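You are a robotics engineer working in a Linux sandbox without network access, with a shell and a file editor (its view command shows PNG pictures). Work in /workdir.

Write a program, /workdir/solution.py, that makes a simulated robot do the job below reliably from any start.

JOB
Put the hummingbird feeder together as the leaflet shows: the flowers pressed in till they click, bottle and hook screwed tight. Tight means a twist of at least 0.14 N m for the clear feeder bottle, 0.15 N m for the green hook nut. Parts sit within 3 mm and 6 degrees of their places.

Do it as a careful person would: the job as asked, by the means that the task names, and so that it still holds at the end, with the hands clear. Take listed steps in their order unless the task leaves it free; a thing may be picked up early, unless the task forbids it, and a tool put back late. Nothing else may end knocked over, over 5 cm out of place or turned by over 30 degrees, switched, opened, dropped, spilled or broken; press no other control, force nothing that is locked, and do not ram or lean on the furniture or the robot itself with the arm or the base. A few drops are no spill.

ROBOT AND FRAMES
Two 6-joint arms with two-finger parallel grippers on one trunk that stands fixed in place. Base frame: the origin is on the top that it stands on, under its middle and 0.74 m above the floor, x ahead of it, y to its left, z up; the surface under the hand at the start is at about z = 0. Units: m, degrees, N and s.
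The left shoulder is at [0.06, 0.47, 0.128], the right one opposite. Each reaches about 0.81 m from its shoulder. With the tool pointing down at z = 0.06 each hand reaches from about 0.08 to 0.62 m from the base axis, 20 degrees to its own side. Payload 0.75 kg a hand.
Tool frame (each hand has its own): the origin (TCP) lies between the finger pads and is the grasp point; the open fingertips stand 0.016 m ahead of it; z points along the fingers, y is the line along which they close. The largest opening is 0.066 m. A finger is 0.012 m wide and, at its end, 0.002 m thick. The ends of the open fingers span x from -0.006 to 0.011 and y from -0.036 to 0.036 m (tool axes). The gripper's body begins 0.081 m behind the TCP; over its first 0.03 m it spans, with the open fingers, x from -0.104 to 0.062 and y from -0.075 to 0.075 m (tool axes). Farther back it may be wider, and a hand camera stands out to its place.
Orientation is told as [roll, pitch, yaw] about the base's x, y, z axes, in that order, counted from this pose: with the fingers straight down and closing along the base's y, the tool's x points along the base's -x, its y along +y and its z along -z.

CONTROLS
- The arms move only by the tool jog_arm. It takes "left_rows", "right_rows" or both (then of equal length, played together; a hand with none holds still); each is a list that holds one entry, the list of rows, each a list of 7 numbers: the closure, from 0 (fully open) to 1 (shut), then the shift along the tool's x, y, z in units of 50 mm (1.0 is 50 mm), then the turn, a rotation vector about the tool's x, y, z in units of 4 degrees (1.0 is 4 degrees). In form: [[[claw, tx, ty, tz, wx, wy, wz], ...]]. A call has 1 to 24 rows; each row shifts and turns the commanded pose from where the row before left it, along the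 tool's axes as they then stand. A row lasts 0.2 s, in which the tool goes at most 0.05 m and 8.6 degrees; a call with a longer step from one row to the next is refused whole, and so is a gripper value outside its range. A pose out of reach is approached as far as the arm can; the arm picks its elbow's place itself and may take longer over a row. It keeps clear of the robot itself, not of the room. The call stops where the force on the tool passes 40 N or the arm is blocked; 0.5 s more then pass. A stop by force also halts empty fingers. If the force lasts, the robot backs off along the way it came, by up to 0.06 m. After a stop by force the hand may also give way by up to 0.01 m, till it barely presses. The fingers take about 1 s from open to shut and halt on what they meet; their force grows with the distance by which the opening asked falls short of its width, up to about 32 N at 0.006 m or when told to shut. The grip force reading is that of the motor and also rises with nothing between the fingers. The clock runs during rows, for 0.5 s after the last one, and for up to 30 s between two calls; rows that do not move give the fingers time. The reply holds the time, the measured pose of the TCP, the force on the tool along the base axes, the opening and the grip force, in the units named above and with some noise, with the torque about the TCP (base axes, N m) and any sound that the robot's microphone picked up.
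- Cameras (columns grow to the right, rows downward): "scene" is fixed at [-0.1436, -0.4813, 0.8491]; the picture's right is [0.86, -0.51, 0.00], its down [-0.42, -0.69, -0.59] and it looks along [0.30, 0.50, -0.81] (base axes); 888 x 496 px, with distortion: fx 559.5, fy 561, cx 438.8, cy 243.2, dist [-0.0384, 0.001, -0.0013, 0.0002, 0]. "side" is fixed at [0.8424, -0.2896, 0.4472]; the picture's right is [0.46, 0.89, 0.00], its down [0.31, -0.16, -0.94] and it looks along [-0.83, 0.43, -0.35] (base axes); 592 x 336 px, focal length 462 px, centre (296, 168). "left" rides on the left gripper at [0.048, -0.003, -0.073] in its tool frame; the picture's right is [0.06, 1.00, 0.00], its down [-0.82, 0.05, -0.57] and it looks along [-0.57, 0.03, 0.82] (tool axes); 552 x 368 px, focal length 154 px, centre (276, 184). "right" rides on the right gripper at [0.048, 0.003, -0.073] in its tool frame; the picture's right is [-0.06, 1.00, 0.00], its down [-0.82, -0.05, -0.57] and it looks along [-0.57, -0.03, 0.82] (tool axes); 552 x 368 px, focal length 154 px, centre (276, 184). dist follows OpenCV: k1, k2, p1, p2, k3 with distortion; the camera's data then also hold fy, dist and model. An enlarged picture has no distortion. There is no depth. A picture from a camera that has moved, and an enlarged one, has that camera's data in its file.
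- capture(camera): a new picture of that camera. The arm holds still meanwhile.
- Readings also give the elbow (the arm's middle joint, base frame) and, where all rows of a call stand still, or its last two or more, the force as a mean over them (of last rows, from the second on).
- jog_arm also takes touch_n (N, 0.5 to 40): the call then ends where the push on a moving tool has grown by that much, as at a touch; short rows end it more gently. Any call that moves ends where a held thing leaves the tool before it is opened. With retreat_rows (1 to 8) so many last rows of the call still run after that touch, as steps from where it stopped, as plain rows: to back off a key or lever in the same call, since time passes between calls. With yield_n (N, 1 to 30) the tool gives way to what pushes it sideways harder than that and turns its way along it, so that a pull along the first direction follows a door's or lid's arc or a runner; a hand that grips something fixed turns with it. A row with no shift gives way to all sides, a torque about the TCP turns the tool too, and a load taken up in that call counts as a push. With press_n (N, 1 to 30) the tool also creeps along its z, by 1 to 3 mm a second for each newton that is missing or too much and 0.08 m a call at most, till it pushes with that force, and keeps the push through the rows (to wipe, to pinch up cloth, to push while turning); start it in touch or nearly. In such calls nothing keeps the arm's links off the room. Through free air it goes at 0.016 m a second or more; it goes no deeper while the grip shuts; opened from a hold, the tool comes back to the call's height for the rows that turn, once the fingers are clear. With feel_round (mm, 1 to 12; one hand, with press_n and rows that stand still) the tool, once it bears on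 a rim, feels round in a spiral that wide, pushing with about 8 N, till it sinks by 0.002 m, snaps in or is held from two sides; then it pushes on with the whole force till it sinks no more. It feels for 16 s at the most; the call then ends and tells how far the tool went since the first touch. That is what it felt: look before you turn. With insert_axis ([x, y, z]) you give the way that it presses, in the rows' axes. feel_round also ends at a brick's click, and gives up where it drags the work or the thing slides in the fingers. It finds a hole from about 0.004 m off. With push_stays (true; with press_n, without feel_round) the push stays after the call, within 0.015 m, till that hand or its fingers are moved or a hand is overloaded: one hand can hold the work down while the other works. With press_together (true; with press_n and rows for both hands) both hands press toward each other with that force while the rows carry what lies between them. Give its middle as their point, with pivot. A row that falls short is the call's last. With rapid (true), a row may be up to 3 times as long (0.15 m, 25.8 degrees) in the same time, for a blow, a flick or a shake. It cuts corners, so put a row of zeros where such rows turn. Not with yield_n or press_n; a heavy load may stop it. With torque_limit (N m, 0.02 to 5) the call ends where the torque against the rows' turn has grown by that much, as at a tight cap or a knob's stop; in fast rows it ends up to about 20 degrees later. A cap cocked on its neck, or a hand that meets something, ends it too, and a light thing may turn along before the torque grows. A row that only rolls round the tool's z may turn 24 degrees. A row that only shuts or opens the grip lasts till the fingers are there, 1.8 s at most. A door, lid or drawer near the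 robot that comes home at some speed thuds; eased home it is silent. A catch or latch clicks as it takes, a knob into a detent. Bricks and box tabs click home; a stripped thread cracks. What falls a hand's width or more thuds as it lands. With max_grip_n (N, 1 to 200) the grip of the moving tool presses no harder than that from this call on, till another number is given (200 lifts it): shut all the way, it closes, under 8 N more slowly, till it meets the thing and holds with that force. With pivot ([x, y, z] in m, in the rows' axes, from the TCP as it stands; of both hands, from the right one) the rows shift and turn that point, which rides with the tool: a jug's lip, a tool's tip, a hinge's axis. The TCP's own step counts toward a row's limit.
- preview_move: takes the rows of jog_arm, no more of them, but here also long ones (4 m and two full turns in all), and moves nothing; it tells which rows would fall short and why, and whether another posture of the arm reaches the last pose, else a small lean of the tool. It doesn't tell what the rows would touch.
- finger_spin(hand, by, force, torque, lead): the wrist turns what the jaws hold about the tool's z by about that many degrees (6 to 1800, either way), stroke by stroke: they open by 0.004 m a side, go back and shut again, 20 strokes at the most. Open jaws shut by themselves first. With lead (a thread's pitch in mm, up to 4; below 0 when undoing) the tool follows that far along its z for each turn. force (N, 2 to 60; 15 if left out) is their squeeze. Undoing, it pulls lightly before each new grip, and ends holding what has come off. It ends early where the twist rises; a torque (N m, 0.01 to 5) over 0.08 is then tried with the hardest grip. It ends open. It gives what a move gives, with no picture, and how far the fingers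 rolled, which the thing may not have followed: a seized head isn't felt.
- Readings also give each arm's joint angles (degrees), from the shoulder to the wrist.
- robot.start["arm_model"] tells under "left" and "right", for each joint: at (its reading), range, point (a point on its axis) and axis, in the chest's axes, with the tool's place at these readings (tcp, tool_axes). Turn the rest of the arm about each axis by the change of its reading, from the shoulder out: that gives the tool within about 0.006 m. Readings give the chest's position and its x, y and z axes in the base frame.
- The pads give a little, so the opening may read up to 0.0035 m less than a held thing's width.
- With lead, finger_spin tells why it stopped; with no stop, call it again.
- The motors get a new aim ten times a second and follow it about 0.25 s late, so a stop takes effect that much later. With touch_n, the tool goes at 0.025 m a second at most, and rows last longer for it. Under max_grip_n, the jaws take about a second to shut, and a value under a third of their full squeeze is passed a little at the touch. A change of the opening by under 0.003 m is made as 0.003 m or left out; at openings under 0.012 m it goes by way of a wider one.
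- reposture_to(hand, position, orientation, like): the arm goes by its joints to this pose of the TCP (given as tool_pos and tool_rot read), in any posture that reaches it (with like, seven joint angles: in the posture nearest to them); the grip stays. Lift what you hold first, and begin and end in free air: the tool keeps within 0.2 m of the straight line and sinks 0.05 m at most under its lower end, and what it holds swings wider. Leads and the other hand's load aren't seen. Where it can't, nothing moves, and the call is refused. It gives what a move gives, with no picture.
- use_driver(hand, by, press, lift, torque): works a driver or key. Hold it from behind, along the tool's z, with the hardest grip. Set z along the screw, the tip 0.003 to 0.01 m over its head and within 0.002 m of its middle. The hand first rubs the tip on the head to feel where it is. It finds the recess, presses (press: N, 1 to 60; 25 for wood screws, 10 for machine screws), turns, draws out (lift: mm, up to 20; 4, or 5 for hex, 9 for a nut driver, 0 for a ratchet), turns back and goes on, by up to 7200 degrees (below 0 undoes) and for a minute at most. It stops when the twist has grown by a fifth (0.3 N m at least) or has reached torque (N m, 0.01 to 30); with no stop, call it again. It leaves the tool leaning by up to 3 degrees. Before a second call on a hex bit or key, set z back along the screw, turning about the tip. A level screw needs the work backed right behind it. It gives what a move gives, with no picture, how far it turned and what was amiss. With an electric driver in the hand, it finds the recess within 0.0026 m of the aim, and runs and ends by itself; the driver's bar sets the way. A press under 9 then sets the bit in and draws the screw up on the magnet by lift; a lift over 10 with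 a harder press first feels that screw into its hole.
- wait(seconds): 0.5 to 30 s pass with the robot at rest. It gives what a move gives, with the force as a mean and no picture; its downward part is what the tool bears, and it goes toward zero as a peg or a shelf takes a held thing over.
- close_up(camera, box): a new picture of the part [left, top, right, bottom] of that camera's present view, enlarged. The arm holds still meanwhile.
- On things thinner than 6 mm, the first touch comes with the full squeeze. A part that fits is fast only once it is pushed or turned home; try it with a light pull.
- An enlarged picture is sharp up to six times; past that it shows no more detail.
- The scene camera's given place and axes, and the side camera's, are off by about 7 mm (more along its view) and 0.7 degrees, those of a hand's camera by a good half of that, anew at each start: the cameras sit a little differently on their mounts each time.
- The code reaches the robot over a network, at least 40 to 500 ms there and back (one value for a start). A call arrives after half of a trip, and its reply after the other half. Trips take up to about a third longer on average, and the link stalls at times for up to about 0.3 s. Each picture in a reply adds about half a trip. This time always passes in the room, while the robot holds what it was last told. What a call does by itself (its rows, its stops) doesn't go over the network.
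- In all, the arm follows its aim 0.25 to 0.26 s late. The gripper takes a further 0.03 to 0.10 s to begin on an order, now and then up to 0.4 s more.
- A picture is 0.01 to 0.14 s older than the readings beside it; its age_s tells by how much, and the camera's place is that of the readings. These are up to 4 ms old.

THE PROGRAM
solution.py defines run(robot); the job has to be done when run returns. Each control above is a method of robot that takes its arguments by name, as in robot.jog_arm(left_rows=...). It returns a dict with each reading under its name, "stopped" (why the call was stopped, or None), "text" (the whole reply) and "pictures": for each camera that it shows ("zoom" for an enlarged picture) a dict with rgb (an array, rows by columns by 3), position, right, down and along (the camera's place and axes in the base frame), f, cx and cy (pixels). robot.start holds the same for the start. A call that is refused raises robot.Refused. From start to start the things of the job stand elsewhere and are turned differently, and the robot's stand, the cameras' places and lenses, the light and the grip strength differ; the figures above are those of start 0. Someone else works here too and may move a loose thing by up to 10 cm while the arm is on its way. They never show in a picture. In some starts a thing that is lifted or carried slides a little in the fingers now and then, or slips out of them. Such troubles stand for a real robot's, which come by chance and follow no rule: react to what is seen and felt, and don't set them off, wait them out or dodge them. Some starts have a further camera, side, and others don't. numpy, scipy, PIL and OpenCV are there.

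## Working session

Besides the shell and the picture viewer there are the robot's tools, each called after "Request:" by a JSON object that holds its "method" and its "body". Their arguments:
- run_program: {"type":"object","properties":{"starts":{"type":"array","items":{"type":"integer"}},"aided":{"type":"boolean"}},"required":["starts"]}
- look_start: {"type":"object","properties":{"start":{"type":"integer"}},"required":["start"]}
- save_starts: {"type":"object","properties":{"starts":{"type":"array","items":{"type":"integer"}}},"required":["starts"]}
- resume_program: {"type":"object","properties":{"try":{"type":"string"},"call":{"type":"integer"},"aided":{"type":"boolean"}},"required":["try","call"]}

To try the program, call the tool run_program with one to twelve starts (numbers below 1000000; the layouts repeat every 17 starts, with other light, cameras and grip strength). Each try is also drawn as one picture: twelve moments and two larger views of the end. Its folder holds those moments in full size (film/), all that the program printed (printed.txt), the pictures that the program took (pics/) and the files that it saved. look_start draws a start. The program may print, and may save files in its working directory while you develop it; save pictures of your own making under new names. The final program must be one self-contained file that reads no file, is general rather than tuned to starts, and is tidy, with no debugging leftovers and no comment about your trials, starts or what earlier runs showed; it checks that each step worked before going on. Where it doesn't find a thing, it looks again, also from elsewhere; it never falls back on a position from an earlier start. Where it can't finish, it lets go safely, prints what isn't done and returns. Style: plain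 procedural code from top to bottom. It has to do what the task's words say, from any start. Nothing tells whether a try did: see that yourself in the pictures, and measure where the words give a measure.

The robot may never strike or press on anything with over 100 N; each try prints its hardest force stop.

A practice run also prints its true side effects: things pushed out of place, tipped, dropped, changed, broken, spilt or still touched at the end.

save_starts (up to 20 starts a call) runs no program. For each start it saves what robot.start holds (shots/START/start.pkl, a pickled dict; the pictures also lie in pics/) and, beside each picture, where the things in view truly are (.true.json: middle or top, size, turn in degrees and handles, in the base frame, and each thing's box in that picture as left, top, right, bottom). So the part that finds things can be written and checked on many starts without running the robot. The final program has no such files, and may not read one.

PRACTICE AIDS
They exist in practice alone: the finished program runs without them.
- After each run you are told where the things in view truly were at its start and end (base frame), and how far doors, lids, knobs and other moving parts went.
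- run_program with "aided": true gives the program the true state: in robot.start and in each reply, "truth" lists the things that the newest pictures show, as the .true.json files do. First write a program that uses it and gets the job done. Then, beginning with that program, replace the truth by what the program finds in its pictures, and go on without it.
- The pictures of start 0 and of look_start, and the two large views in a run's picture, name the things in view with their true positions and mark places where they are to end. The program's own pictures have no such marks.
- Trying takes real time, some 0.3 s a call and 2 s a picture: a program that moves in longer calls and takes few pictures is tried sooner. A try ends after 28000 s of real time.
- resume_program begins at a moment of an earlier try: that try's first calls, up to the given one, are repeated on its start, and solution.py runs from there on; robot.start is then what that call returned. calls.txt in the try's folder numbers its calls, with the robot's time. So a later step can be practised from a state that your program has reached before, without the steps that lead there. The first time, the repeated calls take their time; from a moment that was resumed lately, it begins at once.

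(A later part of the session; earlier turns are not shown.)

View /workdir/pics/a.png

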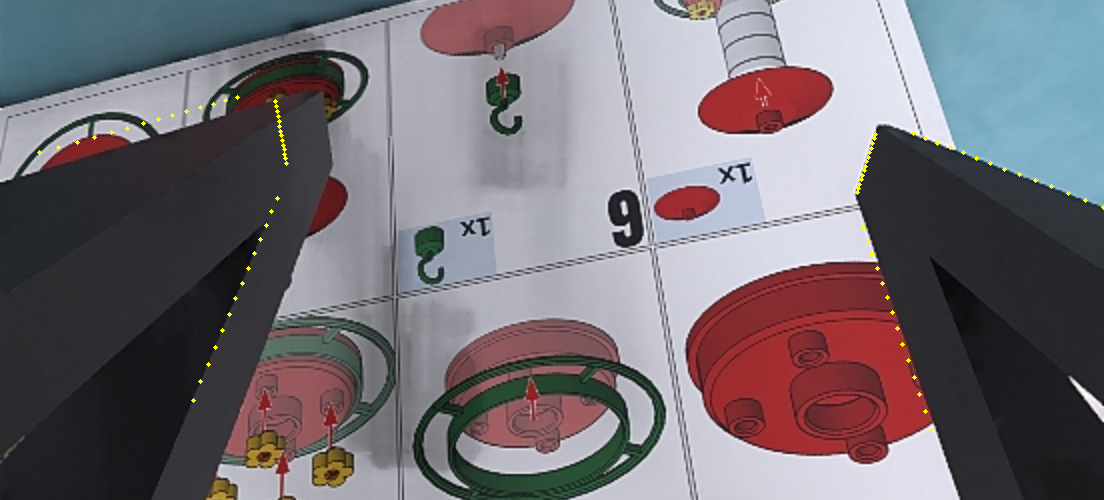

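```bash
cd /workdir && wc -l src/* && cat src/40_eye.py && cat /tmp/t7.py
```

```text
   96 src/00_head.py
  110 src/10_models.py
  290 src/20_vision.py
  276 src/30_motion.py
  102 src/40_eye.py
  200 src/50_plan.py
  206 src/60_find.py
  333 src/65_handle.py
  348 src/70_steps.py
 1961 total

# ---------------------------------------------------------------- seeing with a hand's camera

def finger_corners(width, side):
    """Corners of a finger's pointed end and of its broad root, in the tool's frame."""
    end = np.array([(-1.7, 0, 16), (8.5, 0, 16), (8.5, 1.4, 16), (17, 21.6, -29), (-17.5, 4, -29), (-17.5, 22, -29)])
    root = np.array([(17, 20, -28), (17, 55, -33), (17, 55, -55), (-17.5, 3, -29), (-17.5, 1, -68), (-40, 60, -50)])
    return [(corners * MM + [0, width / 2, 0]) * [1, side, 1] for corners in (end, root)]


def look(arm, around=None):
    """A new view from the hand's camera, enlarged round these points if any are given."""
    hand = arm["hand"]
    if around is None:
        picture = arm["robot"].capture(camera=hand)["pictures"][hand]
    else:
        pixels = project(arm["wide"], place(inverse(true_pose(arm) @ arm["mount"]), around))[0]
        picture = arm["robot"].close_up(camera=hand, box=box_round(arm["wide"], pixels))["pictures"]["zoom"]
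    note_joints(arm, joints_for(arm, camera_of(picture) @ inverse(arm["given_mount"]), arm["joints"]))
    view = view_of(picture, arm["mount"], arm["balance"])
    for corners in finger_corners(arm["width"], 1) + finger_corners(arm["width"], -1):
        cv2.fillConvexPoly(view["hidden"], cv2.convexHull(np.int32(np.clip(project(view, corners)[0], -5e3, 5e3))), 1.0)
    view["hidden"] = cv2.dilate(view["hidden"], np.ones((3, 3)), iterations=int(1 + view["focal"][0] / 200))
    view["camera"] = true_pose(arm) @ arm["mount"]
    return view


def box_round(wide, pixels):
    """A box of the picture's own proportions that holds these pixels, as far as the picture does."""
    whole = np.array(wide["rgb"].shape[1::-1], float)
    low, high = np.clip(pixels.min(0), 0, whole), np.clip(pixels.max(0), 0, whole)
    half = whole / 2 * np.clip(((high - low) / whole).max(), 1 / 6, 0.95)
    middle = np.clip((low + high) / 2, half, whole - half)
    return [int(round(x)) for x in np.r_[middle - half, middle + half]]


def extent(shape, where, margin=6 * MM):
    """Points that enclose a part."""
    points = shape["edges"][::3, :3]
    return place(where, points + unit(points - points.mean(0)) * margin)


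def finger_edges(width):
    rows = []
    for side in (1, -1):
        for a, b in (((-1.67, 0, 16), (8.44, 0, 16)), ((-1.67, 0, 16), (-12.2, 2.7, -14)),
                     ((8.44, 1.33, 16), (13.2, 12.6, -9))):
            a, b = [(np.array(p) * MM + [0, width / 2, 0]) * [1, side, 1] for p in (a, b)]
            rows += [np.r_[a + (b - a) * t, unit(b - a), np.array([0.003, side * (width / 2 + 0.005), 0.0])]
                     for t in np.linspace(0.12, 0.88, 14)]
    return np.split(np.array(rows), 3, axis=1)


def find_mount(arm):
    """Find where the camera sits on the hand from where it sees the open fingertips."""
    points, along, core = finger_edges(arm["width"])
    view = look(arm, place(true_pose(arm), np.vstack([points + 0.008, points - 0.008])))
    view.update(camera=arm["given_mount"], hidden=view["hidden"] * 0)
    across = unit(np.cross(along, points - view["camera"][:3, 3]))
    across *= np.sign(((points - core) * across).sum(1, keepdims=True))
    steps = np.arange(-12, 12.1, 1.5) * MM
    shifts = np.stack(np.meshgrid(steps, steps, steps), -1).reshape(-1, 1, 3)
    light = view["root"].mean(-1)
    outer, inner = [sample(light, project(view, points + shifts + across * side * 1.3 * MM)[0]) for side in (1, -1)]
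    where = pose(shifts[np.clip(outer - inner, -1, 2).mean(1).argmax(), 0])
    edges = {"points": points, "along": along, "across": across, "kind": np.zeros(len(points))}
    for reach in (2.5, 1.5, 0.8):
        where, share = pull_onto_edges(view, where, edges, reach * MM, np.eye(4), (0.01, 0.01, 0.01, 0.15, 0.15, 0.3))
    if share > 0.6:
        arm["mount"] = inverse(where) @ arm["given_mount"]
    return share > 0.6


def level(arm, shape, where, height):
    """Learn the joints' offsets from a part, if it stands upright at its known height. Returns its corrected pose."""
    tool, jacobian = chain(arm, arm["joints"] + arm["offsets"])
    gone = np.abs(arm["joints"] - arm["levelled_at"])[:5].max()
    arm["doubt"] = arm["doubt"] + np.eye(6) * (np.radians(0.03) + 0.008 * gone) ** 2
    rise = jacobian[2] + np.cross(jacobian[3:].T, where[:3, 3] - tool[:3, 3])[:, 2]
    slopes = np.vstack([jacobian[3:5], rise])
    wrong = np.r_[turn_of(swing(where[:3, 2], UP))[:2], height - where[2, 3]]
    tilt_noise = np.radians(shape["level"][0] or 90.0)
    noise = np.diag([tilt_noise, tilt_noise, shape["level"][1]]) ** 2
    surprise = np.linalg.inv(slopes @ arm["doubt"] @ slopes.T + noise)
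    if wrong @ surprise @ wrong > 36 or tilt_of(where) > 12:
        return where
    gain = arm["doubt"] @ slopes.T @ surprise
    arm.update(offsets=arm["offsets"] + gain @ wrong, doubt=arm["doubt"] - gain @ slopes @ arm["doubt"],
               levelled_at=arm["joints"])
    return true_pose(arm) @ inverse(tool) @ where


def slack_for(arm, shape, sideways):
    """How far a standing part may seem to be from where it is expected, by how well the arm is known."""
    jacobian = chain(arm, arm["joints"] + arm["offsets"])[1]
    spread = np.sqrt(np.diag(jacobian @ arm["doubt"] @ jacobian.T))
    tilt = np.degrees(spread[3:5].max()) + (1.0 if shape["level"][0] else 0.3)
    return sideways, sideways, spread[2] + 3 * MM, tilt, tilt, 20.0


def held_parts(arm):
    return [(arm["held"][0], true_pose(arm) @ arm["held"][1])] if arm["held"] else []
exec(open('/workdir/tools/dev.py').read())
def fm(e,R):
    view=view_of(e['pic'],e['mount'],e['balance']); points, along, core = finger_edges(e['width'])
    across = unit(np.cross(along, points - view["camera"][:3, 3])); across *= np.sign(((points - core) * across).sum(1, keepdims=True))
    steps = np.arange(-R, R+.1, 1.5) * MM; shifts = np.stack(np.meshgrid(steps, steps, steps), -1).reshape(-1, 1, 3); light = view["root"].mean(-1)
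    outer, inner = [sample(light, project(view, points + shifts + across * side * 1.3 * MM)[0]) for side in (1, -1)]
    sc=np.clip(outer - inner, -1, 2).mean(1); where = pose(shifts[sc.argmax(), 0]); w0=where[:3,3]*1e3
    edges = {"points": points, "along": along, "across": across, "kind": np.zeros(len(points))}
    for reach in (2.5, 1.5, 0.8): where, share = pull_onto_edges(view, where, edges, reach * MM, np.eye(4), (0.01, 0.01, 0.01, 0.15, 0.15, 0.3))
    return w0, (where[:3,3]*1e3).round(1), round(share,2), round(float(sc.max()),2)
V=pickle.load(open('/workdir/runs/029_start25/views.pkl','rb'))
for R in (12,18): print(fm(V[1],R))
e=V[1]; print(e['width'], e['pic'].get('age_s'), [ (x['width']) for x in V[:5]])
w=pose(fm(e,18)[1]*1e-3); view=view_of(e['pic'],e['mount'],e['balance']); img=cv2.resize(e['pic']['rgb'],None,fx=2,fy=2)
for q in project(view,place(w,finger_edges(e['width'])[0]))[0]: cv2.circle(img,(int(q[0]*2+1),int(q[1]*2+1)),2,(255,255,0),-1)
cv2.imwrite('/workdir/pics/a.png',img[150:650,:,::-1])
```

```bash
cd /workdir && cat src/00_head.py src/10_models.py
```

```text
import cv2
import numpy as np
from scipy.spatial.transform import Rotation

MM = 0.001
UP = np.array([0.0, 0.0, 1.0])
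DOWNWARD = np.diag([-1.0, 1.0, -1.0])
HANDS = ("left", "right")


# ---------------------------------------------------------------- geometry

def turn(vector):
    """Rotation matrix of a rotation vector in radians."""
    return Rotation.from_rotvec(vector).as_matrix()


def turn_of(matrix):
    return Rotation.from_matrix(matrix).as_rotvec()


def spin(degrees):
    return turn(UP * np.radians(degrees))


def unit(v):
    return v / np.maximum(np.linalg.norm(v, axis=-1, keepdims=True), 1e-12)


def size(v):
    return float(np.linalg.norm(v))


def swing(a, b):
    """Shortest rotation that takes direction a to direction b."""
    axis = np.cross(a, b)
    return turn(unit(axis) * np.arctan2(size(axis), float(np.dot(a, b))))


def angle_between(a, b):
    return float(np.degrees(np.arctan2(size(np.cross(a, b)), np.dot(a, b))))


def heading(v):
    return float(np.degrees(np.arctan2(v[1], v[0])))


def bearing(degrees):
    return spin(degrees)[:, 0]


def wrap(degrees, period=360.0):
    return (degrees + period / 2) % period - period / 2


def pose(position=(0.0, 0.0, 0.0), rotation=None):
    t = np.eye(4)
    t[:3, 3] = position
    if rotation is not None:
        t[:3, :3] = rotation
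    return t


def inverse(t):
    return pose(-t[:3, :3].T @ t[:3, 3], t[:3, :3].T)


def place(t, points):
    return np.asarray(points, float) @ t[:3, :3].T + t[:3, 3]


def shifted(t, by):
    return pose(t[:3, 3] + by, t[:3, :3])


def difference(a, b):
    """The shift and turn that take pose a to pose b."""
    return np.r_[b[:3, 3] - a[:3, 3], turn_of(b[:3, :3] @ a[:3, :3].T)]


def yaw_of(t):
    return heading((swing(t[:3, 2], UP) @ t[:3, :3])[:, 0])


def tilt_of(t):
    return angle_between(t[:3, 2], UP)


def upright(t):
    return pose(t[:3, 3], spin(yaw_of(t)))


def settled(t):
    """The pose of a part set upright, unless it has fallen."""
    return upright(t) if tilt_of(t) < 5 else t


# ---------------------------------------------------------------- the parts' shapes, in millimetres
#
# An edge is a point, its tangent, the signed radius of the tube that it outlines, and its kind.
# A solid is an upright tube: x, y, foot, top, outer and inner radius.
# A mark is a circle on which a colour is expected (weight over 0) or not expected: colour, radius, height, weight.

STEP, RED_LINE = 0, 1


def rim(radius, z, count, x=0.0, y=0.0, tube=0.0, arc=(0.0, 360.0), kind=STEP):
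    angles = np.radians(np.linspace(*arc, count, endpoint=False) + 1.0)
    return [[x + radius * np.cos(a), y + radius * np.sin(a), z, -np.sin(a), np.cos(a), 0.0, side, kind]
            for a in angles for side in {tube, -tube}]


def rod(a, b, radius, count):
    a, b = np.array(a, float), np.array(b, float)
    return [[*(a + (b - a) * (k + 0.5) / count), *unit(b - a), side, STEP]
            for k in range(count) for side in {radius, -radius}]


def shape_of(name, edges, solids, marks, **facts):
    return {"name": name, "edges": np.array(edges, float) * [MM, MM, MM, 1, 1, 1, MM, 1],
            "solids": np.array(solids, float) * MM, "marks": marks, "colour": marks[0][0], **facts}


def dish_shape():
    edges = (rim(58, 0, 100) + rim(58, 6, 100) + rim(54, 23, 100) + rim(51, 26, 100) + rim(18, 40, 50)
             + rim(14.65, 40, 50) + rim(18, 26, 40) + rod((0, 0, 6), (0, 0, 23), 54, 6) + rod((0, 0, 26), (0, 0, 40), 18, 5))
    solids = [(0, 0, 0, 6, 58, -1), (0, 0, 0, 23, 54, -1), (0, 0, 0, 26, 51, -1), (0, 0, 0, 40, 18, 14.65)]
    for x, y, _ in SOCKETS / MM:
        edges += rim(7.5, 35, 24, x, y) + rim(4.7, 35, 20, x, y) + rim(7.5, 26, 20, x, y) + rod((x, y, 26), (x, y, 35), 7.5, 3)
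        solids.append((x, y, 0, 35, 7.5, 4.7))
    marks = [("red", 26, 26, 0.4), ("red", 47, 22, 0.6), ("red", 74, 12, -0.7), ("pale", 74, 12, -0.5)]
    return shape_of("dish", edges, solids, marks, period=90, yaw_step=3, rest=0.0, level=(0.3, 0.7 * MM))


def ring_shape():
    edges = rim(58.6, 14, 100) + rim(55.7, 14, 100) + rim(58.6, 0, 100) + rim(55.7, 0, 100) + rim(79, 3.1, 100, tube=3.0)
    for k in range(4):
        edges += rod(bearing(90 * k) * 61 + UP * 3, bearing(90 * k) * 74 + UP * 3, 2.6, 9)
    solids = [(0, 0, 0, 14, 58.6, 55.7), (0, 0, 1.0, 5.2, 81.3, 76.7)]
    marks = [("green", 57, 10, 0.6), ("green", 79, 4, 0.6), ("green", 38, 0, -0.6), ("green", 95, 0, -0.6)]
    return shape_of("ring", edges, solids, marks, period=90, yaw_step=1.8, rest=0.0, level=(0.4, 1.0 * MM))


def flower_shape():
    edges = rim(4.0, 18.4, 24) + rim(1.85, 18.4, 12) + rim(4.5, 17.2, 24) + rim(3, 0, 16) + rod((0, 0, 1), (0, 0, 8), 4, 7)
    solids = [(0, 0, 8, 18.4, 4.0, 1.85), (0, 0, 8, 17.2, 8.5, -1), (0, 0, 0, 8, 3, -1), (0, 0, 1, 8, 4, -1)]
    for angle in range(0, 360, 72):
        x, y, _ = bearing(angle) * 8.25
        arc = (angle - 90, angle + 90)
        edges += rim(5.77, 16.5, 18, x, y, arc=arc) + rim(5.77, 8.5, 18, x, y, arc=arc) + rod((x, y, 8), (x, y, 15), 5.77, 4)
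        solids.append((x, y, 8.5, 16.5, 5.77, -1))
    marks = [("yellow", 9, 14, 1.0), ("yellow", 23, 11, -0.8), ("pale", 23, 11, -0.4)]
    return shape_of("flower", edges, solids, marks, period=72, yaw_step=6, rest=0.010, level=(None, 2.0 * MM))


def bottle_shape():
    edges = (rim(26, 124.2, 80) + rim(22, 130.2, 60) + rim(26, 33.6, 50) + rim(3.0, 160, 20)
             + rod((0, 0, 35), (0, 0, 122), 26, 25) + rod((0, 0, 142), (0, 0, 158), 3.92, 10)
             + rim(14, 0, 30) + rod((0, 0, 0), (0, 0, 14), 14, 6))
    for z in (54.9, 84.0, 113.4):
        edges += rim(26.15, z, 90, kind=RED_LINE)
    solids = [(0, 0, 33.6, 124.2, 26, -1), (0, 0, 22, 130.2, 22, -1), (0, 0, 0, 30, 14, -1), (0, 0, 0, 160, 3.92, -1)]
    marks = [("pale", 15, 60, 0.3), ("pale", 15, 95, 0.3), ("pale", 15, 128, 0.4), ("pale", 46, 100, -0.8)]
    return shape_of("bottle", edges, solids, marks, period=0, rest=0.006, level=(0.8, 2.0 * MM))


def roof_shape():
    edges = (rim(61, 0, 150) + rim(26, 20, 40) + rim(11, 33.7, 40) + rim(11, 20, 40) + rim(4.3, 33.7, 24)
             + rod((0, 0, 20), (0, 0, 33.7), 11, 5))
    solids = [(0, 0, 0, 33.7, 11, 4.3)] + [(0, 0, -0.5, 2.5 * k + 0.01, 61 - 4.375 * k, 4.3) for k in range(9)]
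    marks = [("red", 26, 20, 0.4), ("red", 52, 5, 0.6), ("red", 73, 2, -0.7), ("pale", 73, 2, -0.5)]
    return shape_of("roof", edges, solids, marks, period=0, rest=0.0, level=(0.5, 1.2 * MM))


def nut_shape():
    edges = rim(12.5, 0, 50) + rim(12.5, 15, 50) + rim(8, 19, 30) + rod((0, 0, 0), (0, 0, 15), 12.5, 8)
    solids = [(0, 0, 0, 15, 12.5, -1), (0, 0, 0, 19, 8, -1)]
    for a in np.radians(np.linspace(-10, 200, 24)):
        edges += [[10.8 * np.cos(a), 0, 38 + 10.8 * np.sin(a), -np.sin(a), 0, np.cos(a), side, STEP] for side in (2.3, -2.3)]
    for a in np.radians(np.linspace(-15, 250, 30)):
        solids.append((10.8 * np.cos(a), 0, 36.5 + 10.8 * np.sin(a), 39.5 + 10.8 * np.sin(a), 1.7, -1))
    marks = [("green", 4, 14, 0.4), ("green", 9, 9, 0.6), ("green", 30, 6, -1.0), ("pale", 30, 6, -0.6)]
    return shape_of("nut", edges, solids, marks, period=180, yaw_step=7.5, rest=0.0, level=(None, 2.0 * MM))


def joined(base, part, seat):
    """The shape of a base with a part upright on it. The ring, and later the roof, leads the search for it."""
    edges, solids, facts = part["edges"].copy(), part["solids"].copy(), {}
    if part is RING or part is ROOF:
        facts = {"guide": (part, seat), "marks": [(c, r, z + seat[2, 3] / MM, w) for c, r, z, w in part["marks"]]}
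    if part is RING:
        edges, solids = edges[:0], solids + np.array([0, 0, -5, 1, 1.7, -1.1]) * MM
    if part is FLOWER:
        facts = {"period": 360}
    if part is ROOF:
        base = {**base, "edges": base["edges"][base["edges"][:, 2] > seat[2, 3]], "period": 0, "level": ROOF["level"]}
    edges[:, :3], edges[:, 3:6] = place(seat, edges[:, :3]), edges[:, 3:6] @ seat[:3, :3].T
    solids[:, :3], solids[:, 3] = place(seat, solids[:, :3]), solids[:, 3] + seat[2, 3]
    return {**base, **facts, "edges": np.vstack([base["edges"], edges]), "solids": np.vstack([base["solids"], solids])}


SOCKETS = np.array([bearing(45 + 90 * k) * 39 + UP * 35 for k in range(4)]) * MM
DISH, RING, FLOWER, BOTTLE, ROOF, NUT = (dish_shape(), ring_shape(), flower_shape(), bottle_shape(), roof_shape(),
                                         nut_shape())
LYING_BOTTLE = {**BOTTLE, "marks": [("pale", 16, 22, 0.7), ("pale", 42, 22, 0.8), ("pale", 100, 22, -1.0)]}
SHAPES = {shape["name"]: shape for shape in (DISH, RING, FLOWER, BOTTLE, ROOF, NUT)}
```

```bash
cd /workdir && cat src/20_vision.py
```

```text
# ---------------------------------------------------------------- pictures

def camera_of(picture):
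    axes = np.array([picture["right"], picture["down"], picture["along"]], float).T
    return pose(picture["position"], Rotation.from_matrix(axes).as_matrix())


def view_of(picture, camera, balance=1.0):
    """A picture with its camera's pose (x right, y down, z along)."""
    rgb = cv2.GaussianBlur(picture["rgb"].astype(np.float32), (0, 0), 0.8)
    return {"camera": camera, "rgb": np.float32(rgb * balance), "root": np.sqrt(rgb + 10), "colours": {},
            "focal": np.array([picture["f"], picture.get("fy", picture["f"])]),
            "centre": np.array([picture["cx"], picture["cy"]]) - 0.5, "hidden": np.zeros(rgb.shape[:2], np.float32),
            "k1": float(picture["dist"][0]) if picture.get("dist") is not None else 0.0}


def balance_of(picture):
    """Gains that take away the camera's colour cast, judged by the teal table top."""
    rgb = picture["rgb"].reshape(-1, 3).astype(float) + 1
    table = rgb[(rgb[:, 1:].min(1) > 1.15 * rgb[:, 0]) & (rgb[:, 2] > 0.8 * rgb[:, 1]) & (rgb[:, 1] > 40)]
    if len(table) < 0.03 * len(rgb):
        return np.ones(3)
    gains = np.array([0.63, 1.0, 1.11]) / np.median(table / table[:, 1:2], axis=0)
    return np.clip(gains ** [0.6, 1.0, 1.0], 0.75, 1.3)


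def project(view, points):
    """Pixels and depths of points."""
    p = place(inverse(view["camera"]), points)
    xy = p[..., :2] / np.maximum(p[..., 2:], 1e-3)
    xy = xy * (1 + view["k1"] * np.minimum((xy ** 2).sum(-1, keepdims=True), 2.0))
    return xy * view["focal"] + view["centre"], p[..., 2]


def ray(view, pixel):
    xy = (np.asarray(pixel, float) - view["centre"]) / view["focal"]
    xy = xy / (1 + view["k1"] * (xy ** 2).sum(-1, keepdims=True))
    return unit(np.concatenate([xy, np.ones(xy.shape[:-1] + (1,))], -1) @ view["camera"][:3, :3].T)


def at_height(view, pixel, z):
    eye, d = view["camera"][:3, 3], ray(view, pixel)
    return eye + d * ((z - eye[2]) / np.minimum(d[..., 2:], -1e-3))


def sample(image, pixels):
    flat = pixels.reshape(-1, 2).astype(np.float32)
    padded = np.concatenate([flat, np.zeros((-len(flat) % 512, 2), np.float32)]).reshape(-1, 512, 2)
    values = cv2.remap(image, padded, None, cv2.INTER_LINEAR, borderMode=cv2.BORDER_REPLICATE)
    return values.reshape((-1,) + image.shape[2:])[:len(flat)].reshape(pixels.shape[:-1] + image.shape[2:])


def inside(view, pixels, margin=2):
    h, w = view["rgb"].shape[:2]
    return (pixels >= margin).all(-1) & (pixels[..., 0] < w - 1 - margin) & (pixels[..., 1] < h - 1 - margin)


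def ramp(x, low, high):
    return np.clip((x - low) / (high - low), 0, 1)


def colour(view, name):
    """How much each pixel looks like that colour, from 0 to 1."""
    if name not in view["colours"]:
        r, g, b = np.moveaxis(view["rgb"], -1, 0)
        total = r + g + b + 20
        if name == "red":
            m = ramp((r - g) / total, 0.02, 0.14) * ramp((r - 2 * g + b) / np.maximum(r - g, 5), 0.35, 0.65)
        elif name == "green":
            m = ramp((g - b) / total, 0.0, 0.06) * ramp((g - r) / total, 0.03, 0.10)
        elif name == "yellow":
            m = ramp((g - b) / total, 0.135, 0.2) * ramp((r - g) / total, -0.07, -0.03)
        elif name == "orange":
            m = ramp((r - g) / total, 0.14, 0.20) * ramp((g - b) / total, 0.02, 0.07)
        elif name == "wood":
            m = ramp((r - b) / total, 0.08, 0.16) * ramp((g - b) / total, 0.03, 0.07)
        elif name == "table":
            m = ramp((b - r) / total, 0.04, 0.09) * ramp((g - r) / total, 0.03, 0.07) * ramp((g - b) / total, 0.06, 0.0)
        elif name == "pale":
            low, high = np.minimum(np.minimum(r, g), b), np.maximum(np.maximum(r, g), b)
            m = ramp(low / (high + 5), 0.66, 0.80) * ramp(low, 55, 85)
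        else:
            low, high = np.minimum(np.minimum(r, g), b), np.maximum(np.maximum(r, g), b)
            m = ramp(high, 75, 55) * ramp(high - low, 24, 14)
        view["colours"][name] = m.astype(np.float32)
    return view["colours"][name]


# ---------------------------------------------------------------- fitting a shape to a picture

GOOD_FIT = {"dish": 0.5, "ring": 0.45, "flower": 0.5, "bottle": 0.48, "roof": 0.55, "nut": 0.5}


def blocked(shape, eye, ends, shrink):
    """Which straight lines from the eye to the ends (in the shape's frame) pass through its solids."""
    x, y, z0, z1, outer, inner = shape["solids"].T
    d = ends - eye
    dz = np.where(np.abs(d[:, 2:]) < 1e-9, 1e-9, d[:, 2:])
    ta, tb = (z0 + shrink - eye[2]) / dz, (z1 - shrink - eye[2]) / dz
    t0, t1 = np.maximum(np.minimum(ta, tb), 0), np.minimum(np.maximum(ta, tb), 1)
    ox, oy, dx, dy = eye[0] - x, eye[1] - y, d[:, :1], d[:, 1:2]
    nearest = np.clip(-(ox * dx + oy * dy) / np.maximum(dx * dx + dy * dy, 1e-12), t0, np.maximum(t0, t1))
    least, first, last = [np.hypot(ox + dx * t, oy + dy * t) for t in (nearest, t0, t1)]
    return ((t1 > t0) & (least < outer - shrink) & (np.maximum(first, last) > inner + shrink)).any(1)


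def outline(shape, where, view, others=()):
    """The edges that this view shows, in the shape's frame, and on which side of each the background lies."""
    eye = place(inverse(where), view["camera"][:3, 3])
    middle, along, offset, kind = np.split(shape["edges"], [3, 6, 7], axis=1)
    across = unit(np.cross(along, middle - eye))
    points = middle + offset * across
    sight = unit(points - eye)
    seen = ~blocked(shape, eye, points - sight * 0.6 * MM, 0.3 * MM)
    seen &= np.linalg.norm(np.cross(along, sight), axis=1) > 0.25
    pixels, depth = project(view, place(where, points))
    seen &= inside(view, pixels, 3) & (depth > 0.01) & (sample(view["hidden"], pixels) < 0.5)
    for other, other_where in others:
        into = inverse(other_where) @ where
        seen &= ~blocked(other, place(into, eye), place(into, points - sight * 2 * MM), -0.7 * MM)
    points, along, across, sight, kind = [a[seen] for a in (points, along, across, sight, kind[:, 0])]
    solid = [blocked(shape, eye, points + sight * 0.3 + across * side * MM * (1 + 0.3 / size(eye)), 0.0) for side in (1, -1)]
    return {"points": points, "along": along, "across": across, "kind": kind,
            "side": (solid[1].astype(float) - solid[0]) * (kind == STEP)}


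def edge_lines(view, where, edges):
    """Each edge's pixel, its normal in the picture and the pixels to a metre along that normal."""
    pixels, ahead, beside = [project(view, place(where, edges["points"] + step * 1e-4))[0]
                             for step in (0.0, edges["along"], edges["across"])]
    normal = unit(ahead - pixels)[:, ::-1] * [-1, 1]
    scale = ((beside - pixels) * normal).sum(1) / 1e-4
    return pixels, normal * np.sign(scale)[:, None], np.abs(scale)


def nearest_edges(view, edges, pixels, normal, reach, tint=None):
    """How many pixels along its normal each edge seems to lie, and how clear it is there."""
    half = int(np.clip(np.ceil(reach.max()), 4, 40))
    steps = np.arange(-half - 1, half + 2)[None, :] * np.maximum(reach / half, 0.7)[:, None]
    line = pixels[:, None] + normal[:, None] * steps[..., None]
    beside = (normal[:, ::-1] * [-1, 1])[:, None] * 1.5
    profile = sum(sample(colour(view, tint) if tint else view["root"], line + beside * k) for k in (-1, 0, 1)) / 3
    if tint:
        strength = np.maximum((profile[:, :-2] - profile[:, 2:]) * edges["side"][:, None], 0) * 4
    else:
        redness = profile[:, 1:-1, 0] - profile[:, 1:-1, 1]
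        strength = np.where(edges["kind"][:, None] == RED_LINE, (redness - redness.min(1, keepdims=True)) * 0.7,
                            np.linalg.norm(profile[:, :-2] - profile[:, 2:], axis=-1) * 1.6)
    valid = inside(view, line[:, 2:-2]) & (sample(view["hidden"], line[:, 2:-2]) < 0.5)
    mid, before, after = strength[:, 1:-1], strength[:, :-2], strength[:, 2:]
    peak = (mid >= before) & (mid > after) & valid & (mid > 0.3)
    shift = 0.5 * (before - after) / np.minimum(before - 2 * mid + after, -1e-6)
    spots = steps[:, 2:-2] + np.clip(shift, -0.5, 0.5) * (steps[:, 1:2] - steps[:, :1])
    merit = peak * np.minimum(mid, 2.0) * np.exp(-2.0 * (spots / np.maximum(reach, 2.5)[:, None]) ** 2)
    best = (np.arange(len(pixels)), merit.argmax(1))
    return spots[best], np.minimum(mid[best], 1.0) * peak[best]


def nudge(where, step):
    return pose(where[:3, 3] + step[:3], turn(step[3:]) @ where[:3, :3])


def pull_onto_edges(view, where, edges, reach, prior, slack, tint=None):
    """Move a pose till the edges lie on the picture's. Returns it and the share of edges that match.

    slack tells how far the pose may be from the prior: metres along and degrees about the axes of the view's frame.
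    """
    stiff = 1 / np.r_[slack[:3], np.radians(slack[3:])] ** 2
    for _ in range(4):
        pixels, normal, scale = edge_lines(view, where, edges)
        gap, clear = nearest_edges(view, edges, pixels, normal, reach * scale, tint)
        slopes = np.stack([((project(view, place(nudge(where, e * 1e-5), edges["points"]))[0] - pixels) * normal).sum(1)
                           for e in np.eye(6)], 1) / 1e-5
        spread = np.maximum(0.35 * reach * scale, 0.7)
        step = np.zeros(6)
        for width in (2.5, 1.5, 1.0):
            weight = 0.1 * clear / (1 + ((gap - slopes @ step) / (spread * width)) ** 2) ** 2 / spread ** 2
            step = np.linalg.solve(slopes.T @ (slopes * weight[:, None]) + np.diag(stiff),
                                   slopes.T @ (gap * weight) + stiff * difference(where, prior))
        where = nudge(where, step)
    return where, float(np.mean((clear > 0.4) & (np.abs(gap - slopes @ step) < np.maximum(0.3 * MM * scale, 0.9))))


def fit(shape, where, view, reaches, slack, others=(), prior=None, by_colour=False):
    """Fit a shape to the picture, searching less and less far; by_colour uses only the outline of its colour."""
    prior, share = where if prior is None else prior, 0.0
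    for reach in reaches:
        edges = outline(shape, where, view, others)
        if by_colour:
            edges = {key: value[edges["side"] != 0] for key, value in edges.items()}
        if len(edges["points"]) < 20:
            return where, 0.0
        where, share = pull_onto_edges(view, where, edges, reach * MM, prior, slack, shape["colour"] if by_colour else None)
    return where, share


def edge_support(shape, where, view, others=()):
    """Mean clearness of the picture's edges right on the shape's edges."""
    edges = outline(shape, where, view, others)
    if len(edges["points"]) < 20:
        return 0.0
    pixels, normal, scale = edge_lines(view, where, edges)
    gap, clear = nearest_edges(view, edges, pixels, normal, 1.5 * MM * scale)
    return float(np.mean(clear * np.exp(-(gap / np.maximum(0.9 * MM * scale, 1.0)) ** 2)))


def best_turned(shape, where, view, others, span):
    """The pose turned about the part's axis to where its edges suit the picture best."""
    count = int(min(span, shape["period"] / 2) / shape["yaw_step"])
    turned = [where @ pose(rotation=spin(k * shape["yaw_step"])) for k in sorted(range(-count, count + 1), key=abs)]
    return max(turned, key=lambda t: edge_support(shape, t, view, others))


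def fit_near(shape, where, view, slack, others=()):
    """Fit a shape whose pose is known to a few millimetres and degrees."""
    rough = fit(shape, where, view, (5, 2.5), slack, others)[0]
    if shape["period"]:
        rough = best_turned(shape, rough, view, others, 3 * shape["yaw_step"])
    return fit(shape, rough, view, (2, 1.2, 1), slack, others, pose(where[:3, 3], swing(rough[:3, 2], where[:3, 2]) @ rough[:3, :3]))


def fit_afresh(shape, where, view, slack, others=()):
    """Fit a shape whose place is known to a centimetre and whose yaw is not known."""
    guide, seat = shape.get("guide", (shape, np.eye(4)))
    rough = fit(guide, where @ seat, view, (10, 5), slack, others, by_colour=True)[0] @ inverse(seat)
    if shape is FLOWER or shape is NUT:
        turned = [fit(shape, rough @ pose(rotation=spin(a)), view, (3,), slack, others, by_colour=True)[0]
                  for a in np.arange(0, shape["period"], 2 * shape["yaw_step"])]
        rough = max(turned, key=lambda t: edge_support(shape, t, view, others))
    elif shape["period"]:
        rough = best_turned(shape, fit(shape, rough, view, (3, 1.5), slack, others)[0], view, others, 180)
    return fit(shape, rough, view, (3, 1.5, 1), slack, others, pose(where[:3, 3], swing(rough[:3, 2], where[:3, 2]) @ rough[:3, :3]))


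def fit_loosely(shape, starts, view):
    """Fit a part that may have slid or tipped a little from one of these poses. Returns its pose or None."""
    found, share = fit(shape, starts[0], view, (3, 1.5, 1), (3 * MM, 3 * MM, 3 * MM, 4.0, 4.0, 8.0))
    wide = (0.01, 0.01, 0.01, 10.0, 10.0, 15.0)
    for where in starts:
        if share < GOOD_FIT[shape["name"]] + 0.15 + 0.15 * (len(starts) > 1):
            again = fit(shape, where, view, (12, 6, 3), wide, by_colour=shape is not BOTTLE)[0]
            found, share = max((found, share), fit(shape, again, view, (3, 1.5, 1), wide), key=lambda entry: entry[1])
    return found if share > GOOD_FIT[shape["name"]] else None


# For a fallen part: the tilts and turns about its axis that are tried, the height of its middle, how far to search.
FALLS = {"ring": ((0, 12), (0,), 0.005, (12, 6)), "flower": ((0, 38, 90, 180), (0, 18, 36, 54), 0.0125, (9, 4, 2)),
         "bottle": ((70, 90, 112), (0,), 0.08, (30, 15, 6)), "roof": ((0, 15), (0,), 0.01, (14, 6)),
         "nut": ((0, 103), (0, 90, 180, 270), 0.009, (12, 5))}


def middle_of(shape, where):
    return place(where, UP * FALLS[shape["name"]][2])


def fit_fallen(shape, middle, view):
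    """Fit a part that may lie any way round with its middle at about that point."""
    tilts, turns, height, reaches = FALLS[shape["name"]]
    slack = (0.03, 0.03, 0.008 + 0.2 * height, 12, 12, 15)
    starts = [pose(middle, spin(way) @ turn([0, np.radians(tilt), 0]) @ spin(own)) @ pose(-UP * height)
              for tilt in tilts for own in turns for way in range(0, 360 if 0 < tilt < 180 else 30, 30)]
    rough = sorted((fit(shape, start, view, reaches, slack, by_colour=True) for start in starts), key=lambda entry: -entry[1])
    rough = [best_turned(shape, where, view, (), 45) if shape is RING else where for where, _ in rough[:16]]
    return max((fit(shape, where, view, (3, 2, 1.2, 1), slack) for where in rough), key=lambda entry: entry[1])


def likely_places(shape, view, middle, reach, count):
    """The places round a middle where the picture's colours best suit a standing part, with their scores."""
    pitch = 3 * MM if reach < 0.2 else 4 * MM
    border = max(mark[1] for mark in shape["marks"]) * MM
    steps = np.arange(-reach - border, reach + border + pitch / 2, pitch)
    grid = np.stack(np.broadcast_arrays(middle[0] + steps[:, None], middle[1] + steps[None, :], shape["rest"]), -1)
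    score = np.zeros(grid.shape[:2], np.float32)
    for tint, radius, height, weight in shape["marks"]:
        pixels, depth = project(view, grid + UP * height * MM)
        shown = inside(view, pixels) & (depth > 0.02) & (sample(view["hidden"], pixels) < 0.5)
        circle = np.zeros((2 * int(radius * MM / pitch) + 5,) * 2, np.float32)
        distance = np.hypot(*(np.indices(circle.shape) - len(circle) // 2)) * pitch
        circle[:] = np.maximum(1 - np.abs(distance - radius * MM) / pitch, 0)
        found, counted = [cv2.filter2D(np.float32(a), -1, circle / circle.sum(), borderType=cv2.BORDER_CONSTANT)
                          for a in (sample(colour(view, tint), pixels) * shown, shown)]
        score += weight * found / np.maximum(counted, 0.6)
    score[np.abs(grid - grid.mean((0, 1))).max(-1) > reach] = -1
    places = []
    for _ in range(count):
        at = np.unravel_index(score.argmax(), score.shape)
        places.append((float(score[at]), grid[at]))
        score[np.linalg.norm(grid - grid[at], axis=-1) < max(0.035, shape["solids"][:, 4].max())] = -1
    return places
```

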